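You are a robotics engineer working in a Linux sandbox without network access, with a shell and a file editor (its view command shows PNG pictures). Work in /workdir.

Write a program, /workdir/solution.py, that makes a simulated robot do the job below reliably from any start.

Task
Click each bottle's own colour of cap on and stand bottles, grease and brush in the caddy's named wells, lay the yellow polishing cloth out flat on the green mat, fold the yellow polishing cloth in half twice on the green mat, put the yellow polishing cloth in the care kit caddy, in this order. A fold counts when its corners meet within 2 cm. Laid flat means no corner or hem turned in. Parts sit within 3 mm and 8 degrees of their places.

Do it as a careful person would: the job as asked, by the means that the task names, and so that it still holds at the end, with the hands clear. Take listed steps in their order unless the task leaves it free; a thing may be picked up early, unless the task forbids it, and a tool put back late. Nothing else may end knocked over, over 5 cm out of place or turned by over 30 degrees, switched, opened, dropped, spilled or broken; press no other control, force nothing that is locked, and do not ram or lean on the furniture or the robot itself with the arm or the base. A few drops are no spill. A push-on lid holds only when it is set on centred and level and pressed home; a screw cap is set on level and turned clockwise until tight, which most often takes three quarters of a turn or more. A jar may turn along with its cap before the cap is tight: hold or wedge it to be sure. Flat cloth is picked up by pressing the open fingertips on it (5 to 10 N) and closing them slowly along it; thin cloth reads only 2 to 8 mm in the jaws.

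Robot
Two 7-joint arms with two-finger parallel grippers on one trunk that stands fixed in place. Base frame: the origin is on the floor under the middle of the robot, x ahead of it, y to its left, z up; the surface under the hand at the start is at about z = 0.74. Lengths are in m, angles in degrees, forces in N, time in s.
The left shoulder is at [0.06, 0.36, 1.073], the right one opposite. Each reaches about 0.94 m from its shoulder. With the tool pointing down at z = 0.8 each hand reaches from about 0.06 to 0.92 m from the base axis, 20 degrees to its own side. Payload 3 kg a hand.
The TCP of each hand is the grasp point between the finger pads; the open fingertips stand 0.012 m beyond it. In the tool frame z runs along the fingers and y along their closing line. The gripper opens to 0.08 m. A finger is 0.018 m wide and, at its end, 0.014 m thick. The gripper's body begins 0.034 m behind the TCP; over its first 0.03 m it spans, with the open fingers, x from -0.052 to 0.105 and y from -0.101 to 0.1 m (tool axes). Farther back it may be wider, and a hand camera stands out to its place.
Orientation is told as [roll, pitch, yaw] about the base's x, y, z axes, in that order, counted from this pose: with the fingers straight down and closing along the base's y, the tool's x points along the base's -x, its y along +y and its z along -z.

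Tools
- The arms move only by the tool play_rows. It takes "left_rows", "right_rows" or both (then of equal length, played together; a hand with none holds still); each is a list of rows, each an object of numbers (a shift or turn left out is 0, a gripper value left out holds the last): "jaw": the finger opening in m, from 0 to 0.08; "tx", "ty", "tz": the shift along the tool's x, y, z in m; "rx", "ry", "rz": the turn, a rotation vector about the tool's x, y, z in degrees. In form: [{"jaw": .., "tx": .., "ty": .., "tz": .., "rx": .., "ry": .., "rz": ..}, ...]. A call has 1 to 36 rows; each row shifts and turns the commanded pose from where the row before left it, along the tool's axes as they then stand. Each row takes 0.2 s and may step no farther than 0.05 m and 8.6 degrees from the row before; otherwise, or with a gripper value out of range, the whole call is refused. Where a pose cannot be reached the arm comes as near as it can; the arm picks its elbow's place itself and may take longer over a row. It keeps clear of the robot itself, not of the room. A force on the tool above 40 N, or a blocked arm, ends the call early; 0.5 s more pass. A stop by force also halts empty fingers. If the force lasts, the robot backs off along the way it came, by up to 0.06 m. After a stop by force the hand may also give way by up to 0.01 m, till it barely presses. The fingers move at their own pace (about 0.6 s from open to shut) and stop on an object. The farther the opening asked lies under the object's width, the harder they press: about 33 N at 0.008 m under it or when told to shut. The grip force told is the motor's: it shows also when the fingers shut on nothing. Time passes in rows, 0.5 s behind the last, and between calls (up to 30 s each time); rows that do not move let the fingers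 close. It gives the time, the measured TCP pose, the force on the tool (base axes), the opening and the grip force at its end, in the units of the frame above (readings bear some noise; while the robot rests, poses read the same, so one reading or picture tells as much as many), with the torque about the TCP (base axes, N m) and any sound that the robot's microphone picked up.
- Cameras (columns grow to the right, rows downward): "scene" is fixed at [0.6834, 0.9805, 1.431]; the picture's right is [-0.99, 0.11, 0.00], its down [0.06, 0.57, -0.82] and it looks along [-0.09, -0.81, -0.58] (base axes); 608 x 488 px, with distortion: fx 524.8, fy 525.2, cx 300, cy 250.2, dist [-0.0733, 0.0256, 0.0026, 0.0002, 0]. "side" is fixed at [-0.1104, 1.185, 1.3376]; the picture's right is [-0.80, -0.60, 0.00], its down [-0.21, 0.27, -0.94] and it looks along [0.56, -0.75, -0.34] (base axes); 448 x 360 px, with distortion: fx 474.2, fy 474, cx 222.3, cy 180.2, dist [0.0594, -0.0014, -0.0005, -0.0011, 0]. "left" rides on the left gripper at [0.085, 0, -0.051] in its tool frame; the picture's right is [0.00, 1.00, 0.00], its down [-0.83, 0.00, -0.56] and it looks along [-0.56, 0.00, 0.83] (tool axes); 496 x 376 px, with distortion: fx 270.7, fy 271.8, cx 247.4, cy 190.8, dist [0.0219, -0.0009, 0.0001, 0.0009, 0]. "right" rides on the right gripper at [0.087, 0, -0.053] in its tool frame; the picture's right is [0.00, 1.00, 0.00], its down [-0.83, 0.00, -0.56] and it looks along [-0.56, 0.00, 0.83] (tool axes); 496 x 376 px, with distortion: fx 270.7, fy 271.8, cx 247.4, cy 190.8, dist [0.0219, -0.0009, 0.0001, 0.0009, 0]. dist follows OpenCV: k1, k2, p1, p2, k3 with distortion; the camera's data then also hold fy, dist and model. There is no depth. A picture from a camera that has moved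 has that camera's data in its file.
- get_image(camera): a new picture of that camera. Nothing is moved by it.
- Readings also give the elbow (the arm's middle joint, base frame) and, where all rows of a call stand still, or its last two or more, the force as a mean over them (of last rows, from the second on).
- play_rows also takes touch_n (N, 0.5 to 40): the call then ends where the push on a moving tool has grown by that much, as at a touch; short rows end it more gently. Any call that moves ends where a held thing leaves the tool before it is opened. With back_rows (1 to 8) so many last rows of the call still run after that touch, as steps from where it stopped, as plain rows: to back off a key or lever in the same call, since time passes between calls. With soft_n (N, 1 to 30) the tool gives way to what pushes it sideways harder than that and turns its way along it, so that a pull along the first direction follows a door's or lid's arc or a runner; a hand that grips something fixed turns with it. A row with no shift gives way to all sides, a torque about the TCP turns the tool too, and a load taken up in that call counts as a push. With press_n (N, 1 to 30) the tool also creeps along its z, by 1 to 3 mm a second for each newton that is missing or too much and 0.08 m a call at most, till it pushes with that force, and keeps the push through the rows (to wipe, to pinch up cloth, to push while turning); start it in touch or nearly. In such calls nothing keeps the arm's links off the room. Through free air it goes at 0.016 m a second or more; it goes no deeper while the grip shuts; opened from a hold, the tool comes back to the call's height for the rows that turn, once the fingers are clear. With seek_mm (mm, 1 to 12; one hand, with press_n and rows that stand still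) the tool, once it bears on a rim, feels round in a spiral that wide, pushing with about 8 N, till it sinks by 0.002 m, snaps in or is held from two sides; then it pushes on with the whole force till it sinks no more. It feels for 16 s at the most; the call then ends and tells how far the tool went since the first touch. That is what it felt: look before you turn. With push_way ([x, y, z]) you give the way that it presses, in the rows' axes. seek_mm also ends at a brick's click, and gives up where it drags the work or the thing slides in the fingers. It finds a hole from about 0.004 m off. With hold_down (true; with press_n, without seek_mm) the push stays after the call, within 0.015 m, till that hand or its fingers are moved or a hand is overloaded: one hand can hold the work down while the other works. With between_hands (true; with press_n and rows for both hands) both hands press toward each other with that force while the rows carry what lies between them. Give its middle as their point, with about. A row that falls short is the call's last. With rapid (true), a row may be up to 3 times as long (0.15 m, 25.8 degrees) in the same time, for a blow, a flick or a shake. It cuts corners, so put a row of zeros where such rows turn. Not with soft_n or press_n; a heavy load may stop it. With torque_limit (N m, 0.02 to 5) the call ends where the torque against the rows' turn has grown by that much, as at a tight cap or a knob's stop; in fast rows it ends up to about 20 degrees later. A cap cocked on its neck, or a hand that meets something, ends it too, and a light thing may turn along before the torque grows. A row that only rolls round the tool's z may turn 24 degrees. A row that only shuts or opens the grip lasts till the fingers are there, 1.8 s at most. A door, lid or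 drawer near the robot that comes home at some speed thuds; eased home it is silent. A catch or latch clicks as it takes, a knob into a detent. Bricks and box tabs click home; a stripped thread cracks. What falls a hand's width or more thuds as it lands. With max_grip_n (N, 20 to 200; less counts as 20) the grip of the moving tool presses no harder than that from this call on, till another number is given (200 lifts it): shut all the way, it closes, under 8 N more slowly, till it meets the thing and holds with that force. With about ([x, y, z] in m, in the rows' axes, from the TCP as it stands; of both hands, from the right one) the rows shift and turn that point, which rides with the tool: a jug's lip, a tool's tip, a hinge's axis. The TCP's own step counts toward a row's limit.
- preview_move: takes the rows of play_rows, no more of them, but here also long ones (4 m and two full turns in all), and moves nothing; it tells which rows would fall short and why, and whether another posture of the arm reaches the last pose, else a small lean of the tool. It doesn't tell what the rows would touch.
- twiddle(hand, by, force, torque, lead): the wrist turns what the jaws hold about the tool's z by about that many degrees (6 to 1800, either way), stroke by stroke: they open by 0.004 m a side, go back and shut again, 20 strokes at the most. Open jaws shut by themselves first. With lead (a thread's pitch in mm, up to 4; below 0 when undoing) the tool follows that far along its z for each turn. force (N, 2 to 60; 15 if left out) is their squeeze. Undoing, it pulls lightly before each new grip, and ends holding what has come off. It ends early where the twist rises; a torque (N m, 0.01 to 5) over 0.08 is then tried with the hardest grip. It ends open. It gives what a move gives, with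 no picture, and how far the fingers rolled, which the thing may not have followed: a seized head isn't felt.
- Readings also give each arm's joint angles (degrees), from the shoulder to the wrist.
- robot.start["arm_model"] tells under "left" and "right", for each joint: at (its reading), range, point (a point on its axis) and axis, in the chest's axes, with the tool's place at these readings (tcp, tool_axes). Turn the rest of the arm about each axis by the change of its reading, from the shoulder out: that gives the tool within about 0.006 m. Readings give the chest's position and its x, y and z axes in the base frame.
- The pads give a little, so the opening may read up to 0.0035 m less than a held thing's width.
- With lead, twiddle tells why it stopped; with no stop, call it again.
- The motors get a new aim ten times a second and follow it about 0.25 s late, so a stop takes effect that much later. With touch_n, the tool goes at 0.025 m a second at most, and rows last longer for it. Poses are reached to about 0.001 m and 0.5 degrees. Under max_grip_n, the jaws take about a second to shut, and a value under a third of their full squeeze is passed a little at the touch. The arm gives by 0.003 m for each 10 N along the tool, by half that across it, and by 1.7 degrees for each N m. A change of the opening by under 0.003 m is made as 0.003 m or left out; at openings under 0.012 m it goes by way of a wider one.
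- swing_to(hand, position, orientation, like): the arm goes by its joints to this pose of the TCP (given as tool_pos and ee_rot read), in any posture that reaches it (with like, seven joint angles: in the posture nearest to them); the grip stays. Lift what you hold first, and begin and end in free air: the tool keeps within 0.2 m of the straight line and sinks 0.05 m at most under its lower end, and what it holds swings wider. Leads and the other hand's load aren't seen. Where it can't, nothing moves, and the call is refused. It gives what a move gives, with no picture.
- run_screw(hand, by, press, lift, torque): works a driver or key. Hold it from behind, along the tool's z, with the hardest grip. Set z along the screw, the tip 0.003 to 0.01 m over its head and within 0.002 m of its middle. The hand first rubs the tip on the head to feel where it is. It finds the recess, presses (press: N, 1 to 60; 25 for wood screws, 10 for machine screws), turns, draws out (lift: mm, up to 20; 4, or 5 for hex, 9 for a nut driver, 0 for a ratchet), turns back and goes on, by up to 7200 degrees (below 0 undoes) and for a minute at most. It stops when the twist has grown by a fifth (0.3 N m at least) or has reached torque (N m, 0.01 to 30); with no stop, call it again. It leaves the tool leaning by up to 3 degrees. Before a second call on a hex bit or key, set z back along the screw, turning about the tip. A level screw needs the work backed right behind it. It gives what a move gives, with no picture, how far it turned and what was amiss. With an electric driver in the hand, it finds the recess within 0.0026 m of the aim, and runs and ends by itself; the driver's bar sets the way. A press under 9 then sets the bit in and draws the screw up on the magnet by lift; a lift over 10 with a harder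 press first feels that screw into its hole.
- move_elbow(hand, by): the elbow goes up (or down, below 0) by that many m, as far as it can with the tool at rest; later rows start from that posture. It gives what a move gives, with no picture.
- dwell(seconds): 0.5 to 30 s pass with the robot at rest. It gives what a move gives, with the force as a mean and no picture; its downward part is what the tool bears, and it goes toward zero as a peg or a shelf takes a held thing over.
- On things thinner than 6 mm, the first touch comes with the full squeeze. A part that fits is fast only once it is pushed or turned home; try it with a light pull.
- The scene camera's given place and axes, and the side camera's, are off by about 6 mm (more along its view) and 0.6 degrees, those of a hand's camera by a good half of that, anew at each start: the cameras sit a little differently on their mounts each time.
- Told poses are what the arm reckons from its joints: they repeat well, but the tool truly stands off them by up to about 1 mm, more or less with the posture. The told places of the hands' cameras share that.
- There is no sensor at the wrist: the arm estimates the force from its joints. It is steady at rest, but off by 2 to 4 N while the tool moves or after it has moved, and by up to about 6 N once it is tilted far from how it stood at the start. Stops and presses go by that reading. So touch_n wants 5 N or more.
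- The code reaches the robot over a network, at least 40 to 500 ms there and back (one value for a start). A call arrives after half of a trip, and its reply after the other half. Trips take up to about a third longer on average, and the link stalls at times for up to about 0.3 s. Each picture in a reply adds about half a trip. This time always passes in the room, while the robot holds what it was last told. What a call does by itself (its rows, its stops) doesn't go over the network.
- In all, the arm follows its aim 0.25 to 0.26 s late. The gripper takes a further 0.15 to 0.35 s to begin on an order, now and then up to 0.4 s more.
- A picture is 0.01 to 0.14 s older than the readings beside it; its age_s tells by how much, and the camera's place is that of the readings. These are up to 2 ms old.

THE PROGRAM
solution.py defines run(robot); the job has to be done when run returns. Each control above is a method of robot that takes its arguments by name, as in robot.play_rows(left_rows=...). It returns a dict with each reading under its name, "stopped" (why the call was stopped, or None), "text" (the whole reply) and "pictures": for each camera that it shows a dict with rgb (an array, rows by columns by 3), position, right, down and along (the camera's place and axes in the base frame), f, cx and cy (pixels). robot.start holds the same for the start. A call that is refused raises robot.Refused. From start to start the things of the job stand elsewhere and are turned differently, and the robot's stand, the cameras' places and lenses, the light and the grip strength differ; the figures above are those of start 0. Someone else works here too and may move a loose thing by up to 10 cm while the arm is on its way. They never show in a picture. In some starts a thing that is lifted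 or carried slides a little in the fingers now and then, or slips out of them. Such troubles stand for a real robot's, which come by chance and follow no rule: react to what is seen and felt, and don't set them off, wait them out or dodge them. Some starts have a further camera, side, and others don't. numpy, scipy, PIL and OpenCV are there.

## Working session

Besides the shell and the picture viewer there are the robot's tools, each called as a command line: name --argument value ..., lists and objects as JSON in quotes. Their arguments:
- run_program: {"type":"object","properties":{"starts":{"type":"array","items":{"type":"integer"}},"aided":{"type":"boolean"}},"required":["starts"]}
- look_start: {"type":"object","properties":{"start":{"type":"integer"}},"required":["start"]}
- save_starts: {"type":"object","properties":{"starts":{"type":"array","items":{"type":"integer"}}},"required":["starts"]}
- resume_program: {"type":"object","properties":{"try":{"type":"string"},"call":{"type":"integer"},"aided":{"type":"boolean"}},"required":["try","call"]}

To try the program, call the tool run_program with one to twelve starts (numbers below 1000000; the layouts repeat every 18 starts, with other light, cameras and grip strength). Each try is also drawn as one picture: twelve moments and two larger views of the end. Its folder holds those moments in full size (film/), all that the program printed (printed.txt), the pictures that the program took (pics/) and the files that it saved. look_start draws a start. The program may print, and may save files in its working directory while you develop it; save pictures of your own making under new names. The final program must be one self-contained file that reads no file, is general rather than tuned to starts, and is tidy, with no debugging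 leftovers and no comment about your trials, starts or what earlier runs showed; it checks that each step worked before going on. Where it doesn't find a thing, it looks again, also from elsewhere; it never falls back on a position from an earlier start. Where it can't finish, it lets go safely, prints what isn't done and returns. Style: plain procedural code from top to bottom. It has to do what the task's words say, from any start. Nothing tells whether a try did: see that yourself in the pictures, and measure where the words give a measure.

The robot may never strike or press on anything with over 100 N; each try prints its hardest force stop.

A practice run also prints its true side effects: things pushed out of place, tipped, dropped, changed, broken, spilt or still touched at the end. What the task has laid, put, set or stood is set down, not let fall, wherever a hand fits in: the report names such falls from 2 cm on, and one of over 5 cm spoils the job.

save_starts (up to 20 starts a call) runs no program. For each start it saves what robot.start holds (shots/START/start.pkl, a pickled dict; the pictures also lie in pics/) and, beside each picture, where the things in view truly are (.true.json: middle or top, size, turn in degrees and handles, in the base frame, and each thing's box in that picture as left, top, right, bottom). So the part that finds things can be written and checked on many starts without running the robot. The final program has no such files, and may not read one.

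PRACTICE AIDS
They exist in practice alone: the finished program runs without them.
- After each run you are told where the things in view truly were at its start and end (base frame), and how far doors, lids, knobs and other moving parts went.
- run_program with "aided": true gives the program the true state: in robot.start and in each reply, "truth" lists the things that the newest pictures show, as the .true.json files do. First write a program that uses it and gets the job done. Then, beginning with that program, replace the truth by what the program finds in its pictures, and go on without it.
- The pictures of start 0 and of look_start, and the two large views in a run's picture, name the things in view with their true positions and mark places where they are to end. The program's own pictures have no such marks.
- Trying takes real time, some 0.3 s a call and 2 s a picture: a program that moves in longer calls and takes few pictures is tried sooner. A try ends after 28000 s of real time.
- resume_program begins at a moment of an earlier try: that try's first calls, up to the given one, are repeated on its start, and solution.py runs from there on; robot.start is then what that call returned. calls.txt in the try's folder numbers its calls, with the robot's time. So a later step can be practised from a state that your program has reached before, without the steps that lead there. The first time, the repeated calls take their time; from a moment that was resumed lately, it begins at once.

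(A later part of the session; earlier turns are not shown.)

run_program --starts '[1,4,7,8,13,16]' --aided true

```text
start 1: the program ran to its end; ended at 286 s after 108 calls; force stops 0; side effects: none; picture: runs/013_start1/film.png
truly, at the start (base frame, m): oil bottle middle [0.608, 0.11, 0.784], turned -133.0 degrees; wash bottle middle [0.654, 0.0, 0.789], turned 94.0 degrees; grease tub middle [0.544, 0.149, 0.759], turned -122.0 degrees; chain brush middle [0.477, 0.229, 0.758], turned -60.0 degrees; bottle cap middle [0.408, 0.288, 0.75], turned -146.0 degrees; bottle cap middle [0.438, 0.323, 0.75], turned 42.0 degrees; yellow polishing cloth middle [0.632, -0.114, 0.755], its own corners [[0.617, -0.138, 0.741], [0.556, -0.068, 0.741], [0.617, -0.172, 0.759], [0.7, -0.228, 0.741]], 28% lying open; green mat top [0.709, 0.38, 0.742], turned 135.0 degrees; care kit caddy top [0.377, 0.121, 0.744], turned -135.0 degrees; care kit caddy middle [0.408, 0.09, 0.751], turned -135.0 degrees; orange t-shirt middle [0.799, 0.089, 0.762], its own corners (two of the hem, then the upper outer ends) [[0.818, 0.141, 0.743], [0.8, 0.082, 0.742], [0.732, 0.11, 0.741], [0.911, 0.039, 0.741]], the middle of its top edge [0.792, 0.032, 0.742], 22% lying open
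truly, at the end (base frame, m): oil bottle middle [0.616, 0.109, 0.784], turned -137.0 degrees; wash bottle middle [0.654, 0.0, 0.789], turned 94.0 degrees; grease tub middle [0.544, 0.149, 0.759], turned -122.0 degrees; chain brush middle [0.427, -0.028, 0.762], turned -136.0 degrees; bottle cap middle [0.616, 0.109, 0.822], turned 170.0 degrees; bottle cap middle [0.654, 0.0, 0.832], turned 2.0 degrees; yellow polishing cloth middle [0.632, -0.114, 0.755], its own corners [[0.617, -0.138, 0.741], [0.556, -0.068, 0.741], [0.617, -0.172, 0.759], [0.7, -0.228, 0.741]], 28% lying open; green mat top [0.709, 0.38, 0.742], turned 135.0 degrees; care kit caddy top [0.378, 0.118, 0.744], turned -136.0 degrees; care kit caddy middle [0.408, 0.087, 0.751], turned -136.0 degrees; orange t-shirt middle [0.799, 0.089, 0.762], its own corners (two of the hem, then the upper outer ends) [[0.818, 0.141, 0.743], [0.8, 0.082, 0.742], [0.732, 0.11, 0.741], [0.911, 0.039, 0.741]], the middle of its top edge [0.792, 0.032, 0.742], 22% lying open
"solution.py", line 1094, in run
    try: _run(r)
         ~~~~^^^
  File "solution.py", line 1051, in run
    persist(stand_in_well, name)
    ~~~~~~~^^^^^^^^^^^^^^^^^^^^^
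  File "solution.py", line 1035, in persist
    raise Trouble('it failed five times')
<run_path>.Trouble: it failed five times

start 4: the program ran to its end; ended at 140 s after 71 calls; force stops 0; side effects: none; picture: runs/013_start4/film.png
truly, at the start (base frame, m): oil bottle middle [0.797, -0.101, 0.784], turned -41.0 degrees; wash bottle middle [0.719, 0.009, 0.789], turned 12.0 degrees; grease tub middle [0.65, 0.063, 0.759], turned -115.0 degrees; chain brush middle [0.55, 0.169, 0.758], turned -133.0 degrees; bottle cap middle [0.602, 0.113, 0.75], turned -6.0 degrees; bottle cap middle [0.472, 0.238, 0.75], turned 24.0 degrees; yellow polishing cloth middle [0.673, -0.162, 0.756], its own corners [[0.66, -0.191, 0.741], [0.603, -0.105, 0.741], [0.601, -0.195, 0.776], [0.763, -0.276, 0.744]], 27% lying open; green mat top [0.78, 0.309, 0.742], turned 135.0 degrees; care kit caddy top [0.448, 0.05, 0.744], turned -135.0 degrees; care kit caddy middle [0.479, 0.019, 0.751], turned -135.0 degrees; orange t-shirt middle [0.87, 0.019, 0.762], its own corners (two of the hem, then the upper outer ends) [[0.889, 0.071, 0.743], [0.871, 0.012, 0.742], [0.803, 0.039, 0.741], [0.982, -0.032, 0.741]], the middle of its top edge [0.862, -0.038, 0.742], 22% lying open
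truly, at the end (base frame, m): oil bottle middle [0.798, -0.098, 0.784], turned -40.0 degrees; wash bottle middle [0.72, 0.01, 0.789], turned 12.0 degrees; grease tub middle [0.662, 0.076, 0.759], turned -118.0 degrees; chain brush middle [0.504, -0.108, 0.762], turned -136.0 degrees; bottle cap middle [0.798, -0.098, 0.822], turned 13.0 degrees; bottle cap middle [0.72, 0.01, 0.832], turned 63.0 degrees; yellow polishing cloth middle [0.673, -0.162, 0.756], its own corners [[0.66, -0.191, 0.741], [0.603, -0.105, 0.741], [0.601, -0.195, 0.776], [0.763, -0.276, 0.744]], 27% lying open; green mat top [0.78, 0.309, 0.742], turned 135.0 degrees; care kit caddy top [0.455, 0.039, 0.744], turned -136.0 degrees; care kit caddy middle [0.486, 0.008, 0.751], turned -136.0 degrees; orange t-shirt middle [0.87, 0.019, 0.762], its own corners (two of the hem, then the upper outer ends) [[0.889, 0.071, 0.743], [0.871, 0.012, 0.742], [0.803, 0.039, 0.741], [0.982, -0.032, 0.741]], the middle of its top edge [0.862, -0.038, 0.742], 22% lying open
"solution.py", line 1094, in run
    try: _run(r)
         ~~~~^^^
  File "solution.py", line 1051, in run
    persist(stand_in_well, name)
    ~~~~~~~^^^^^^^^^^^^^^^^^^^^^
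  File "solution.py", line 1035, in persist
    raise Trouble('it failed five times')
<run_path>.Trouble: it failed five times

start 7: the program ran to its end; ended at 207 s after 109 calls; force stops 0; side effects: none; picture: runs/013_start7/film.png
truly, at the start (base frame, m): oil bottle middle [0.652, 0.134, 0.784], turned 133.0 degrees; wash bottle middle [0.695, 0.043, 0.789], turned 23.0 degrees; grease tub middle [0.584, 0.177, 0.759], turned -141.0 degrees; chain brush middle [0.506, 0.232, 0.758], turned -135.0 degrees; bottle cap middle [0.546, 0.283, 0.75], turned -92.0 degrees; bottle cap middle [0.485, 0.319, 0.75], turned -60.0 degrees; yellow polishing cloth middle [0.647, -0.129, 0.755], its own corners [[0.639, -0.154, 0.741], [0.584, -0.071, 0.741], [0.601, -0.197, 0.752], [0.744, -0.243, 0.741]], 30% lying open; green mat top [0.744, 0.415, 0.742], turned 135.0 degrees; care kit caddy top [0.413, 0.156, 0.744], turned -135.0 degrees; care kit caddy middle [0.443, 0.125, 0.751], turned -135.0 degrees; orange t-shirt middle [0.834, 0.125, 0.762], its own corners (two of the hem, then the upper outer ends) [[0.854, 0.177, 0.743], [0.836, 0.118, 0.742], [0.768, 0.145, 0.741], [0.947, 0.074, 0.741]], the middle of its top edge [0.827, 0.068, 0.742], 22% lying open
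truly, at the end (base frame, m): oil bottle middle [0.566, 0.106, 0.788], turned -157.0 degrees; wash bottle middle [0.534, 0.077, 0.793], turned 23.0 degrees; grease tub middle [0.5, 0.042, 0.763], turned -130.0 degrees; chain brush middle [0.468, 0.013, 0.762], turned -136.0 degrees; bottle cap middle [0.566, 0.106, 0.826], turned -92.0 degrees; bottle cap middle [0.534, 0.077, 0.836], turned -39.0 degrees; yellow polishing cloth middle [0.647, -0.129, 0.755], its own corners [[0.639, -0.154, 0.741], [0.584, -0.071, 0.741], [0.601, -0.197, 0.752], [0.744, -0.243, 0.741]], 30% lying open; green mat top [0.744, 0.415, 0.742], turned 135.0 degrees; care kit caddy top [0.419, 0.159, 0.744], turned -136.0 degrees; care kit caddy middle [0.449, 0.128, 0.751], turned -136.0 degrees; orange t-shirt middle [0.834, 0.125, 0.762], its own corners (two of the hem, then the upper outer ends) [[0.854, 0.177, 0.743], [0.836, 0.118, 0.742], [0.768, 0.145, 0.741], [0.947, 0.074, 0.741]], the middle of its top edge [0.827, 0.068, 0.742], 22% lying open

start 8: the program ran to its end; ended at 310 s after 131 calls; force stops 0; side effects: none; picture: runs/013_start8/film.png
truly, at the start (base frame, m): oil bottle middle [0.642, 0.052, 0.784], turned -144.0 degrees; wash bottle middle [0.589, -0.037, 0.789], turned 43.0 degrees; grease tub middle [0.595, 0.087, 0.759], turned 49.0 degrees; chain brush middle [0.538, 0.159, 0.758], turned 99.0 degrees; bottle cap middle [0.506, 0.215, 0.75], turned -51.0 degrees; bottle cap middle [0.685, -0.041, 0.75], turned -105.0 degrees; yellow polishing cloth middle [0.689, -0.172, 0.754], its own corners [[0.671, -0.208, 0.741], [0.602, -0.151, 0.742], [0.738, -0.158, 0.76], [0.832, -0.204, 0.741]], 23% lying open; green mat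 top [0.744, 0.345, 0.742], turned 135.0 degrees; care kit caddy top [0.413, 0.085, 0.744], turned -135.0 degrees; care kit caddy middle [0.443, 0.054, 0.751], turned -135.0 degrees; orange t-shirt middle [0.834, 0.054, 0.762], its own corners (two of the hem, then the upper outer ends) [[0.854, 0.106, 0.743], [0.836, 0.047, 0.742], [0.768, 0.075, 0.741], [0.947, 0.004, 0.741]], the middle of its top edge [0.827, -0.003, 0.742], 22% lying open
truly, at the end (base frame, m): oil bottle middle [0.549, 0.28, 0.786], turned -134.0 degrees; wash bottle middle [0.588, -0.037, 0.789], turned 43.0 degrees; grease tub middle [0.595, 0.087, 0.759], turned 49.0 degrees; chain brush middle [0.464, -0.06, 0.762], turned 45.0 degrees; bottle cap middle [0.549, 0.28, 0.824], turned -71.0 degrees; bottle cap middle [0.588, -0.037, 0.832], turned 134.0 degrees; yellow polishing cloth middle [0.689, -0.172, 0.754], its own corners [[0.671, -0.208, 0.741], [0.602, -0.151, 0.742], [0.738, -0.158, 0.76], [0.832, -0.204, 0.741]], 23% lying open; green mat top [0.744, 0.345, 0.742], turned 135.0 degrees; care kit caddy top [0.413, 0.085, 0.744], turned -135.0 degrees; care kit caddy middle [0.443, 0.054, 0.751], turned -135.0 degrees; orange t-shirt middle [0.834, 0.054, 0.762], its own corners (two of the hem, then the upper outer ends) [[0.854, 0.106, 0.743], [0.836, 0.047, 0.742], [0.768, 0.075, 0.741], [0.947, 0.004, 0.741]], the middle of its top edge [0.827, -0.003, 0.742], 22% lying open
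"solution.py", line 1094, in run
    try: _run(r)
         ~~~~^^^
  File "solution.py", line 1051, in run
    persist(stand_in_well, name)
    ~~~~~~~^^^^^^^^^^^^^^^^^^^^^
  File "solution.py", line 1035, in persist
    raise Trouble('it failed five times')
<run_path>.Trouble: it failed five times

start 13: the program ran to its end; ended at 223 s after 126 calls; force stops 0; side effects: none; picture: runs/013_start13/film.png
truly, at the start (base frame, m): oil bottle middle [0.501, -0.307, 0.784], turned -174.0 degrees; wash bottle middle [0.473, -0.364, 0.789], turned -130.0 degrees; grease tub middle [0.489, -0.241, 0.759], turned -170.0 degrees; chain brush middle [0.474, -0.086, 0.758], turned 170.0 degrees; bottle cap middle [0.519, -0.046, 0.75], turned -172.0 degrees; bottle cap middle [0.519, -0.176, 0.75], turned 72.0 degrees; yellow polishing cloth middle [0.362, -0.442, 0.755], its own corners [[0.345, -0.456, 0.741], [0.361, -0.363, 0.741], [0.28, -0.47, 0.767], [0.361, -0.592, 0.741]], 29% lying open; green mat top [0.77, -0.182, 0.742], turned 90.0 degrees; care kit caddy top [0.352, -0.131, 0.744], turned -180.0 degrees; orange t-shirt middle [0.628, -0.452, 0.762], its own corners (two of the hem, then the upper outer ends) [[0.679, -0.428, 0.743], [0.624, -0.458, 0.742], [0.596, -0.39, 0.741], [0.672, -0.567, 0.741]], the middle of its top edge [0.583, -0.487, 0.742], 22% lying open; care kit caddy middle [0.352, -0.175, 0.751], turned -180.0 degrees
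truly, at the end (base frame, m): oil bottle middle [0.421, -0.27, 0.788], turned 176.0 degrees; wash bottle middle [0.377, -0.271, 0.793], turned -121.0 degrees; grease tub middle [0.33, -0.272, 0.763], turned -160.0 degrees; chain brush middle [0.284, -0.272, 0.762], turned 180.0 degrees; bottle cap middle [0.421, -0.27, 0.826], turned 158.0 degrees; bottle cap middle [0.377, -0.271, 0.836], turned 42.0 degrees; yellow polishing cloth middle [0.362, -0.442, 0.755], its own corners [[0.345, -0.456, 0.741], [0.361, -0.363, 0.741], [0.28, -0.47, 0.767], [0.361, -0.592, 0.741]], 29% lying open; green mat top [0.77, -0.182, 0.742], turned 90.0 degrees; care kit caddy top [0.352, -0.131, 0.744], turned -180.0 degrees; care kit caddy middle [0.352, -0.175, 0.751], turned -180.0 degrees; orange t-shirt middle [0.628, -0.452, 0.762], its own corners (two of the hem, then the upper outer ends) [[0.679, -0.428, 0.743], [0.624, -0.458, 0.742], [0.596, -0.39, 0.741], [0.672, -0.567, 0.741]], the middle of its top edge [0.583, -0.487, 0.742], 22% lying open

start 16: the program ran to its end; ended at 212 s after 121 calls; force stops 0; side effects: none; picture: runs/013_start16/film.png
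truly, at the start (base frame, m): oil bottle middle [0.609, 0.075, 0.784], turned -149.0 degrees; wash bottle middle [0.523, 0.15, 0.789], turned 133.0 degrees; grease tub middle [0.424, 0.278, 0.759], turned -166.0 degrees; chain brush middle [0.678, 0.017, 0.758], turned -40.0 degrees; bottle cap middle [0.476, 0.24, 0.75], turned 32.0 degrees; bottle cap middle [0.556, 0.2, 0.75], turned -88.0 degrees; yellow polishing cloth middle [0.63, -0.16, 0.756], its own corners [[0.623, -0.192, 0.741], [0.558, -0.119, 0.741], [0.647, -0.189, 0.778], [0.729, -0.263, 0.741]], 26% lying open; green mat top [0.709, 0.38, 0.742], turned 135.0 degrees; care kit caddy top [0.377, 0.121, 0.744], turned -135.0 degrees; care kit caddy middle [0.408, 0.09, 0.751], turned -135.0 degrees
truly, at the end (base frame, m): oil bottle middle [0.524, 0.071, 0.788], turned -78.0 degrees; wash bottle middle [0.493, 0.039, 0.793], turned 123.0 degrees; grease tub middle [0.461, 0.006, 0.763], turned -165.0 degrees; chain brush middle [0.428, -0.027, 0.762], turned -135.0 degrees; bottle cap middle [0.524, 0.071, 0.826], turned 101.0 degrees; bottle cap middle [0.493, 0.039, 0.836], turned -97.0 degrees; yellow polishing cloth middle [0.63, -0.16, 0.756], its own corners [[0.623, -0.192, 0.741], [0.558, -0.119, 0.741], [0.647, -0.189, 0.778], [0.729, -0.263, 0.741]], 26% lying open; green mat top [0.709, 0.38, 0.742], turned 135.0 degrees; care kit caddy top [0.377, 0.121, 0.744], turned -135.0 degrees; care kit caddy middle [0.408, 0.09, 0.751], turned -135.0 degrees; orange t-shirt middle [0.799, 0.089, 0.762], its own corners (two of the hem, then the upper outer ends) [[0.818, 0.141, 0.743], [0.8, 0.082, 0.742], [0.732, 0.11, 0.741], [0.911, 0.039, 0.741]], the middle of its top edge [0.792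, 0.032, 0.742], 22% lying open
```

```bash
cd /workdir; for d in $(ls -d runs/* | tail -6); do echo $d; grep -E "Trying|Error|Could|!" $d/out.txt | grep -v -E "snap|stops so far: ., the hardest at .. N'\]" | cut -c1-200; done
```

```text
runs/013_start1
  ! 113.2 ['the right tool went since the first touch: [-0.0062, 0.0025, -0.013]', 'stopped in row 3 (right hand): it sank and bears again, or is held from two sides; the commanded pose is now the mea
Trying again: the grease is not where it was seen.
Trying again: the grease is not where it was seen.
runs/013_start13
    ! 77.1 ['left hand out of reach, approached as far as the arm can: row 22 (row 22: the arm would meet the other arm; short by 0.014 m and 2.0 degrees)']
Trying again: an arm fell short.
  ! 86.2 ['right hand out of reach, approached as far as the arm can: row 1']
  ! 101.6 ['right hand out of reach, approached as far as the arm can: row 1']
  ! 153.5 ['the left tool went since the first touch: [0.0007, 0.0006, -0.0178]', 'stopped in row 3 (left hand): it sank and bears again, or is held from two sides; the commanded pose is now the measu
runs/013_start16
runs/013_start4
  ! 98.5 ['the right tool went since the first touch: [-0.0023, -0.0021, -0.0084]', 'stopped in row 3 (right hand): it sank and bears again, or is held from two sides; the commanded pose is now the me
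  ! 122.7 ['the right tool went since the first touch: [0.0002, -0.005, -0.0064]']
    ! 137.5 ['stopped in row 2 (right hand): the held thing left the tool; the commanded pose is now the measured one']
Trying again: stopped in row 2 (right hand): the held thing left the tool; the commanded pose is now the measured one.
Trying again: the grease has slipped.
runs/013_start7
  ! 107.8 ['the left tool went since the first touch: [-0.0038, 0.0018, -0.0045]']
  ! 125.3 ['the left tool went since the first touch: [-0.0023, 0.0013, -0.013]', 'stopped in row 3 (left hand): it sank and bears again, or is held from two sides; the commanded pose is now the measu
  ! 164.6 ['the left tool went since the first touch: [0.0005, 0.0023, 0.0]']
runs/013_start8
Trying again: the grease is not where it was seen.
      ! 266.7 ['right hand out of reach, approached as far as the arm can: row 1']
Trying again: the grease is not where it was seen.
```

```bash
cd /workdir; ls; wc -l src/*.py; cat src/p0_head.py src/p1_motion.py
```

```text
004_start8.npy
build.sh
e1.py
e2.py
e3.py
e4.py
e5.py
e6.py
lib0.py
mont.py
off.py
pics
runs
shots
solution.py
src
start0
t1.py
t10.py
t11.py
t12.py
t13.py
t2.py
t3.py
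t4.py
t5.py
t6.py
t7.py
t8.py
t9.py
v
vis0.py
   46 src/dev.py
   67 src/p0_head.py
  296 src/p1_motion.py
  324 src/p2_vision.py
  311 src/p3_parts.py
   53 src/p5_run.py
 1097 total
"""Packs a bicycle care kit: caps the bottles, fills the caddy, then spreads, folds and stows the cloth.

A pose is [x, y, z, yaw, lean_x, lean_y]: the TCP, the turn about the fingers, and the level
direction in which the fingers lean, with the lean in degrees as its length.
"""
import itertools

import cv2
import numpy as np
from scipy.optimize import least_squares
from scipy.spatial.transform import Rotation

HANDS = ('left', 'right')
OTHER = {'left': 'right', 'right': 'left'}
TABLE = 0.74
MAT_TOP = TABLE + 0.002
TRAVEL_Z, CARRY_Z = TABLE + 0.16, TABLE + 0.22

# The robot: link lengths, and the hand as boxes (x, y and z limits in tool axes).
UPPER_ARM, FOREARM, WRIST_OFFSET, HAND_LENGTH = 0.3266, 0.3928, 0.088, 0.207
REACH = 0.703
TIP = 0.012
FINGERS_DOWN = np.diag([-1.0, 1.0, -1.0])
CAMERA_AT, SIGHT_LINE = np.array([0.086, 0.0, -0.052]), np.array([-0.36, 0.0, 0.933])
HAND_BOXES = np.array([[[-0.035, 0.035], [-0.102, 0.102], [-0.11, -0.034]],
                       [[-0.053, 0.0], [-0.03, 0.03], [-0.11, -0.034]],
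                       [[0.0, 0.106], [-0.025, 0.025], [-0.11, -0.036]],
                       [[-0.06, 0.06], [-0.06, 0.06], [-0.28, -0.11]]])

# The things of the job. A label is its u, v and z on the caddy, its length and its breadth.
MAT_SIZE = np.array([0.44, 0.325])
CADDY_SIZE, CADDY_TOP, CADDY_FLOOR = np.array([0.18, 0.268]), TABLE + 0.022, TABLE + 0.004
LABELS = np.array([[0.0697, -0.0529, CADDY_TOP, 0.0238, 0.0106], [0.0251, -0.0529, CADDY_TOP, 0.0374, 0.0093],
                   [-0.0217, -0.0527, CADDY_TOP, 0.0373, 0.0072], [-0.0665, -0.0526, CADDY_TOP, 0.0371, 0.0084],
                   [-0.0006, 0.0452, CADDY_FLOOR, 0.051, 0.011]])
WELLS = {'brush': (-0.0673, -0.095), 'grease': (-0.0219, -0.095), 'wash': (0.0251, -0.095), 'oil': (0.068, -0.095)}
TRAY = (0.0, 0.044)
BOTTLES = ('oil', 'wash')
CAP_RADIUS, CAP_HEIGHT = 0.0095, 0.02
CAP_SECTIONS = [(True, [(0.0, CAP_RADIUS), (CAP_HEIGHT, CAP_RADIUS)])]
PARTS = {
    'oil': {'colour': 'blue', 'seat': 0.072, 'sections': [
        (True, [(0.0, 0.0145), (0.027, 0.0145)]), (False, [(0.027, 0.0145), (0.052, 0.0145)]),
        (True, [(0.052, 0.0145), (0.064, 0.0145), (0.072, 0.007)]), (False, [(0.072, 0.006), (0.078, 0.006), (0.088, 0.002)])]},
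    'wash': {'colour': 'green', 'seat': 0.082, 'sections': [
        (True, [(0.0, 0.0175), (0.028, 0.0175)]), (False, [(0.028, 0.0175), (0.061, 0.0175)]),
        (True, [(0.061, 0.0175), (0.074, 0.0175), (0.082, 0.007)]), (False, [(0.082, 0.006), (0.088, 0.006), (0.098, 0.002)])]},
    'oil cap': {'colour': 'blue', 'sections': CAP_SECTIONS},
    'wash cap': {'colour': 'green', 'sections': CAP_SECTIONS},
    'brush': {'colour': 'wood', 'sections': [(False, [(0.0, 0.01), (0.02, 0.01)]), (True, [(0.02, 0.01), (0.036, 0.01)])]},
    'grease': {'colour': 'light', 'sections': [(False, [(0.0, 0.02), (0.038, 0.02)]), (True, [(0.038, 0.02)])]}}

# Places to look at on the bench (u, v), and from how far.
LOOKOUTS = ((-0.3, 0.04, 0.38), (-0.29, -0.26, 0.38), (-0.08, -0.05, 0.38), (-0.45, -0.3, 0.3), (-0.45, 0.02, 0.3),
            (-0.27, -0.15, 0.26), (-0.27, 0.08, 0.26), (-0.27, -0.36, 0.26), (0.05, 0.0, 0.38))

TRIES = 5

robot = None
readings = {}      # the newest value of every reading
aims = {}          # hand -> the pose it was last sent to
mounts = {}        # hand -> correction of its camera's place and turn
world = {}         # what has been found on the bench


class Trouble(Exception):
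    """A step did not go as planned; the caller looks again and retries."""


# ---------------------------------------------------------------- geometry

def heading(angle):
    return np.array([np.cos(np.radians(angle)), np.sin(np.radians(angle))])


def angle_of(vector):
    return np.degrees(np.arctan2(vector[1], vector[0]))


def wrap(angle, period=360.0):
    return (angle + period / 2) % period - period / 2


def unit(vector):
    return vector / max(np.linalg.norm(vector), 1e-9)


def distance(a, b):
    """Level distance between two points."""
    return float(np.hypot(a[0] - b[0], a[1] - b[1]))


def at_height(point, z):
    return np.array([point[0], point[1], z])


def make_pose(point, yaw, lean=(0.0, 0.0)):
    return np.array([*point, yaw, *lean], float)


def tilted(point, yaw, tilt):
    """A pose that leans about the fingers' closing line; a tilt above 0 points them away from the camera."""
    return make_pose(point, yaw, tilt * heading(yaw))


def shifted(pose, dx=0.0, dy=0.0, dz=0.0):
    return pose + [dx, dy, dz, 0, 0, 0]


def tool_axes(pose):
    lean = Rotation.from_rotvec([pose[5], -pose[4], 0.0], degrees=True)
    return (lean * Rotation.from_rotvec([0.0, 0.0, pose[3]], degrees=True)).as_matrix() @ FINGERS_DOWN


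def measured(hand):
    """The TCP and the tool's axes as they read."""
    turn = Rotation.from_euler('xyz', readings[hand + '_ee_rot'], degrees=True).as_matrix()
    return np.array(readings[hand + '_tool_pos']), turn @ FINGERS_DOWN


def measured_pose(hand):
    """The pose as it reads, with the yaw unwrapped the way the wrist is wound."""
    point, axes = measured(hand)
    lean = unit(axes[:2, 2]) * np.degrees(np.arccos(np.clip(-axes[2, 2], -1, 1)))
    yaw = angle_of(-(tool_axes(make_pose(point, 0, lean)) @ FINGERS_DOWN).T @ axes[:, 0])
    joints = readings[hand + '_joint angles']
    wound = (joints[6] - joints[0] - joints[2]) * (1 if hand == 'left' else -1)
    return make_pose(point, wound + wrap(yaw - wound), lean)


def bench_point(u, v, z=TABLE):
    """Bench axes start at the mat's middle: u runs away from the caddy, v away from the wall."""
    return at_height(world['mat'] + u * heading(world['mat_yaw']) + v * heading(world['mat_yaw'] + 90), z)


def bench_coords(points):
    axes = np.array([heading(world['mat_yaw']), heading(world['mat_yaw'] + 90)])
    return (np.asarray(points)[..., :2] - world['mat']) @ axes.T


# ---------------------------------------------------------------- what an arm can do

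def shoulder(hand):
    return np.array(readings['chest position']) + world['shoulders'][hand]


def bearing(hand, point):
    return angle_of(point[:2] - shoulder(hand)[:2])


def wrist_of(hand, point, axes):
    flange = point - HAND_LENGTH * axes[:, 2]
    arm = unit(flange - shoulder(hand))
    return flange - WRIST_OFFSET * unit(arm - (arm @ axes[:, 2]) * axes[:, 2])


def can_reach(hand, pose):
    stretch = np.linalg.norm(wrist_of(hand, pose[:3], tool_axes(pose)) - shoulder(hand))
    twist = (pose[3] - bearing(hand, pose)) * (1 if hand == 'left' else -1)
    return 0.22 < stretch <= REACH + 1e-3 and -200 <= twist <= 105


def lean_needed(hand, point):
    """The least outward lean of the fingers with which the arm reaches a point, or None."""
    leans = np.arange(0.0, 47.0, 1.0)
    cos, sin = np.cos(np.radians(leans)), np.sin(np.radians(leans))
    out = distance(point, shoulder(hand)) - WRIST_OFFSET * cos - HAND_LENGTH * sin
    up = point[2] - shoulder(hand)[2] + HAND_LENGTH * cos - WRIST_OFFSET * sin
    fits = np.hypot(out, up) <= REACH
    return float(leans[fits.argmax()]) if fits.any() else None


def reaching(hand, point, yaw, least=0.0):
    """A pose at a point, leaning outward as far as the reach demands."""
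    lean = lean_needed(hand, point)
    return make_pose(point, yaw, max(46.0 if lean is None else lean, least) * heading(bearing(hand, point)))


def yaw_choices(hand, point, yaw, period=180):
    """The yaws, a period apart, that the wrist can take at a point."""
    side = 1 if hand == 'left' else -1
    first = bearing(hand, point) + wrap(yaw - bearing(hand, point))
    return [y for y in first + np.arange(-360, 361, period) if -200 <= (y - bearing(hand, point)) * side <= 105]


def hand_boxes(jaw):
    finger = [[[-0.009, 0.009], [jaw / 2, jaw / 2 + 0.014], [-0.01, TIP]],
              [[-0.011, 0.011], [jaw / 2, jaw / 2 + 0.027], [-0.034, -0.01]]]
    twin = [[x, [-y[1], -y[0]], z] for x, y, z in finger]
    return np.concatenate([HAND_BOXES, finger, twin])


def box_corners(pose, boxes):
    corners = np.array([corner for box in boxes for corner in itertools.product(*box)])
    return pose[:3] + corners @ tool_axes(pose).T


def gap_to_points(pose, boxes, points):
    if not len(points):
        return 1.0
    local = ((points - pose[:3]) @ tool_axes(pose))[:, None, :]
    outside = np.maximum(np.maximum(boxes[:, :, 0] - local, local - boxes[:, :, 1]), 0)
    return float(np.linalg.norm(outside, axis=2).min())


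def room_gap(pose, jaw=0.08, points=()):
    """The hand's least distance from the wall, the bench top (its fingers aside) and the points."""
    body = box_corners(pose, HAND_BOXES)
    return min(body[:, 2].min() - MAT_TOP, bench_coords(body)[:, 1].min() - world['wall'] - 0.01,
               gap_to_points(pose, hand_boxes(jaw), points))


def best_pose(hand, point, yaws, jaw, points, tilts=(0,), under=()):
    """The cost and the pose of the easiest way to have the TCP at a point, come from above; None if there is none."""
    points = points[np.linalg.norm(points[:, :2] - point[:2], axis=1) < 0.17]
    options = []
    for tilt, wanted in itertools.product(tilts, yaws):
        for yaw in yaw_choices(hand, point, wanted, 360):
            pose = tilted(point + [0, 0, 1e-4 * abs(tilt)], yaw, tilt)
            if can_reach(hand, pose) and can_reach(hand, shifted(pose, dz=0.12)) and gap_to_points(pose, HAND_BOXES, under) > 0.002:
                gap = room_gap(pose, jaw, points)
                if gap > 0.003:
                    cost = (abs(yaw - bearing(hand, point)) + 0.3 * abs(yaw - aims[hand][3])) / 120 + abs(tilt) / 10
                    options.append((cost + 150 * max(0.02 - gap, 0), pose))
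    return min(options, key=lambda option: option[0], default=None)


def arm_spheres(hand, pose):
    """The arm, elbow up, as spheres: rows of x, y, z and radius."""
    axes, start = tool_axes(pose), shoulder(hand)
    wrist = wrist_of(hand, pose[:3], axes)
    span = min(np.linalg.norm(wrist - start), UPPER_ARM + FOREARM - 1e-3)
    along = unit(wrist - start)
    ahead = (span ** 2 + UPPER_ARM ** 2 - FOREARM ** 2) / (2 * span)
    elbow = start + along * ahead + unit([0, 0, 1] - along * along[2]) * np.sqrt(max(UPPER_ARM ** 2 - ahead ** 2, 0))
    spheres = [[*p, 0.075] for p in np.linspace(start, elbow, 4)] + [[*p, 0.07] for p in np.linspace(elbow, wrist, 7)]
    for x, y, z, radius in ((0, 0, -0.26, 0.06), (0, 0, -0.2, 0.06), (0, 0, -0.135, 0.06), (0, -0.07, -0.07, 0.042),
                            (0, 0, -0.07, 0.052), (0, 0.07, -0.07, 0.042), (0.088, 0, -0.06, 0.028), (0, 0, -0.01, 0.03)):
        spheres.append([*(pose[:3] + axes @ [x, y, z]), radius])
    return np.array(spheres)


def arms_gap(poses):
    a, b = (arm_spheres(hand, poses[hand]) for hand in HANDS)
    return float((np.linalg.norm(a[:, None, :3] - b[:, :3], axis=2) - a[:, 3:] - b[:, 3]).min())


# ---------------------------------------------------------------- moving

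def call(control, **arguments):
    try:
        reply = getattr(robot, control)(**arguments)
    except robot.Refused as refusal:
        raise Trouble(f'{control} was refused: {refusal}')
    readings.update({name: value for name, value in reply.items() if name != 'pictures'})
    return reply


def rows_through(hand, poses):
    point, axes = measured(hand)
    rows = []
    for pose in poses:
        next_axes = tool_axes(pose)
        step = [*(axes.T @ (pose[:3] - point)), *Rotation.from_matrix(axes.T @ next_axes).as_rotvec(degrees=True)]
        rows.append(dict(zip(('tx', 'ty', 'tz', 'rx', 'ry', 'rz'), map(float, step))))
        point, axes = pose[:3], next_axes
    return rows


def miss(hand, pose):
    """How far the hand stands from a pose, a degree counting as 2 mm."""
    point, axes = measured(hand)
    turn = Rotation.from_matrix(axes.T @ tool_axes(pose)).magnitude()
    return np.linalg.norm(point - pose[:3]) + 0.002 * np.degrees(turn)


def move_hands(paths, step=0.04, turn=7.0, jaw=None, rest=0, **options):
    """Moves one or both hands through their waypoints. Tells whether a touch that was asked for ended it."""
    now = {hand: aims[hand] if miss(hand, aims[hand]) < 0.003 else measured_pose(hand) for hand in paths}
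    poses = {hand: [] for hand in paths}
    for waypoints in zip(*paths.values()):
        legs = [goal - now[hand] for hand, goal in zip(paths, waypoints)]
        count = max(max(np.linalg.norm(leg[:3]) / step, (abs(leg[3]) + np.linalg.norm(leg[4:])) / turn) for leg in legs)
        count = max(1, int(np.ceil(count - 1e-6)))
        for hand, goal in zip(paths, waypoints):
            poses[hand] += list(np.linspace(now[hand], goal, count + 1)[1:])
            now[hand] = goal
    for hand in paths:
        poses[hand] += [now[hand]] * rest
    while any(poses.values()):
        rows = {hand + '_rows': rows_through(hand, poses[hand][:36]) for hand in paths}
        for hand in paths:
            if jaw is not None:
                rows[hand + '_rows'][0]['jaw'] = float(jaw)
            aims[hand], poses[hand] = poses[hand][:36][-1], poses[hand][36:]
        stopped = call('play_rows', **rows, **options)['stopped']
        if stopped or any(miss(hand, aims[hand]) > 0.012 for hand in paths):
            aims.update({hand: measured_pose(hand) for hand in paths})
            if stopped and 'as much as was asked' in stopped:
                return True
            raise Trouble(stopped or 'an arm fell short')
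    return False


def move(hand, *waypoints, **options):
    return move_hands({hand: waypoints}, **options)


def set_jaws(hands, jaw, **options):
    """Opens or shuts the fingers where the hands stand."""
    stopped = call('play_rows', **{hand + '_rows': [{'jaw': float(jaw)}, {}] for hand in hands}, **options)['stopped']
    if stopped and jaw == 0:
        aims.update({hand: measured_pose(hand) for hand in hands})
        raise Trouble(stopped)


def width(hand):
    return readings[hand + '_width']


def lifted(hand, pose, z):
    """The same pose, no lower than z, leaning more if the reach demands it."""
    raised = make_pose(at_height(pose, max(pose[2], z)), pose[3], pose[4:])
    return raised if can_reach(hand, raised) else reaching(hand, raised[:3], pose[3])


def travel(hand, goal, z=TRAVEL_Z, **options):
    """Up, across above everything on the bench, and down to the goal."""
    raise_elbow(hand)
    legs = [lifted(hand, aims[hand], z), lifted(hand, goal, z), goal]
    if distance(aims[hand], goal) < 0.02 and abs(aims[hand][3] - goal[3]) < 10:
        legs = [goal]
    path = np.concatenate([np.linspace(a, b, 5) for a, b in zip([aims[hand]] + legs, legs)])
    if min(arms_gap({hand: pose, OTHER[hand]: aims[OTHER[hand]]}) for pose in path) < 0.03:
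        park(OTHER[hand])
    starts = [aims[hand]] + legs
    move(hand, *([leg for leg, start in zip(legs, starts) if np.abs(leg - start).max() > 1e-4] or [goal]), **options)


def parking_pose(hand):
    """A pose near the shoulder, clear of the wall and as far from the other arm's work as may be."""
    work = [bench_point(u, v) for u in (-0.45, -0.2) for v in (-0.1, 0.15)]
    best = None
    for angle in range(-60, 61, 10):
        pose = make_pose(at_height(shoulder(hand)[:2] + 0.33 * heading(angle), TABLE + 0.36), angle)
        away = min(distance(pose, point) for point in work) + 0.3 * distance(pose, shoulder(OTHER[hand]))
        score = away - 5 * max(0.07 - room_gap(pose), 0) - 0.001 * abs(angle)
        if best is None or score > best[0]:
            best = score, pose
    return best[1]


def park(hand):
    goal = parking_pose(hand)
    if miss(hand, goal) > 0.02:
        move(hand, lifted(hand, aims[hand], TRAVEL_Z + 0.05), goal)
        raise_elbow(hand)


def raise_elbow(hand):
    """Undoes the sideways drift of the elbow that turns of the wrist bring about."""
    if abs(readings[hand + '_joint angles'][2]) > 45 and aims[hand][2] > TRAVEL_Z - 0.05:
        call('move_elbow', hand=hand, by=0.3)
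```

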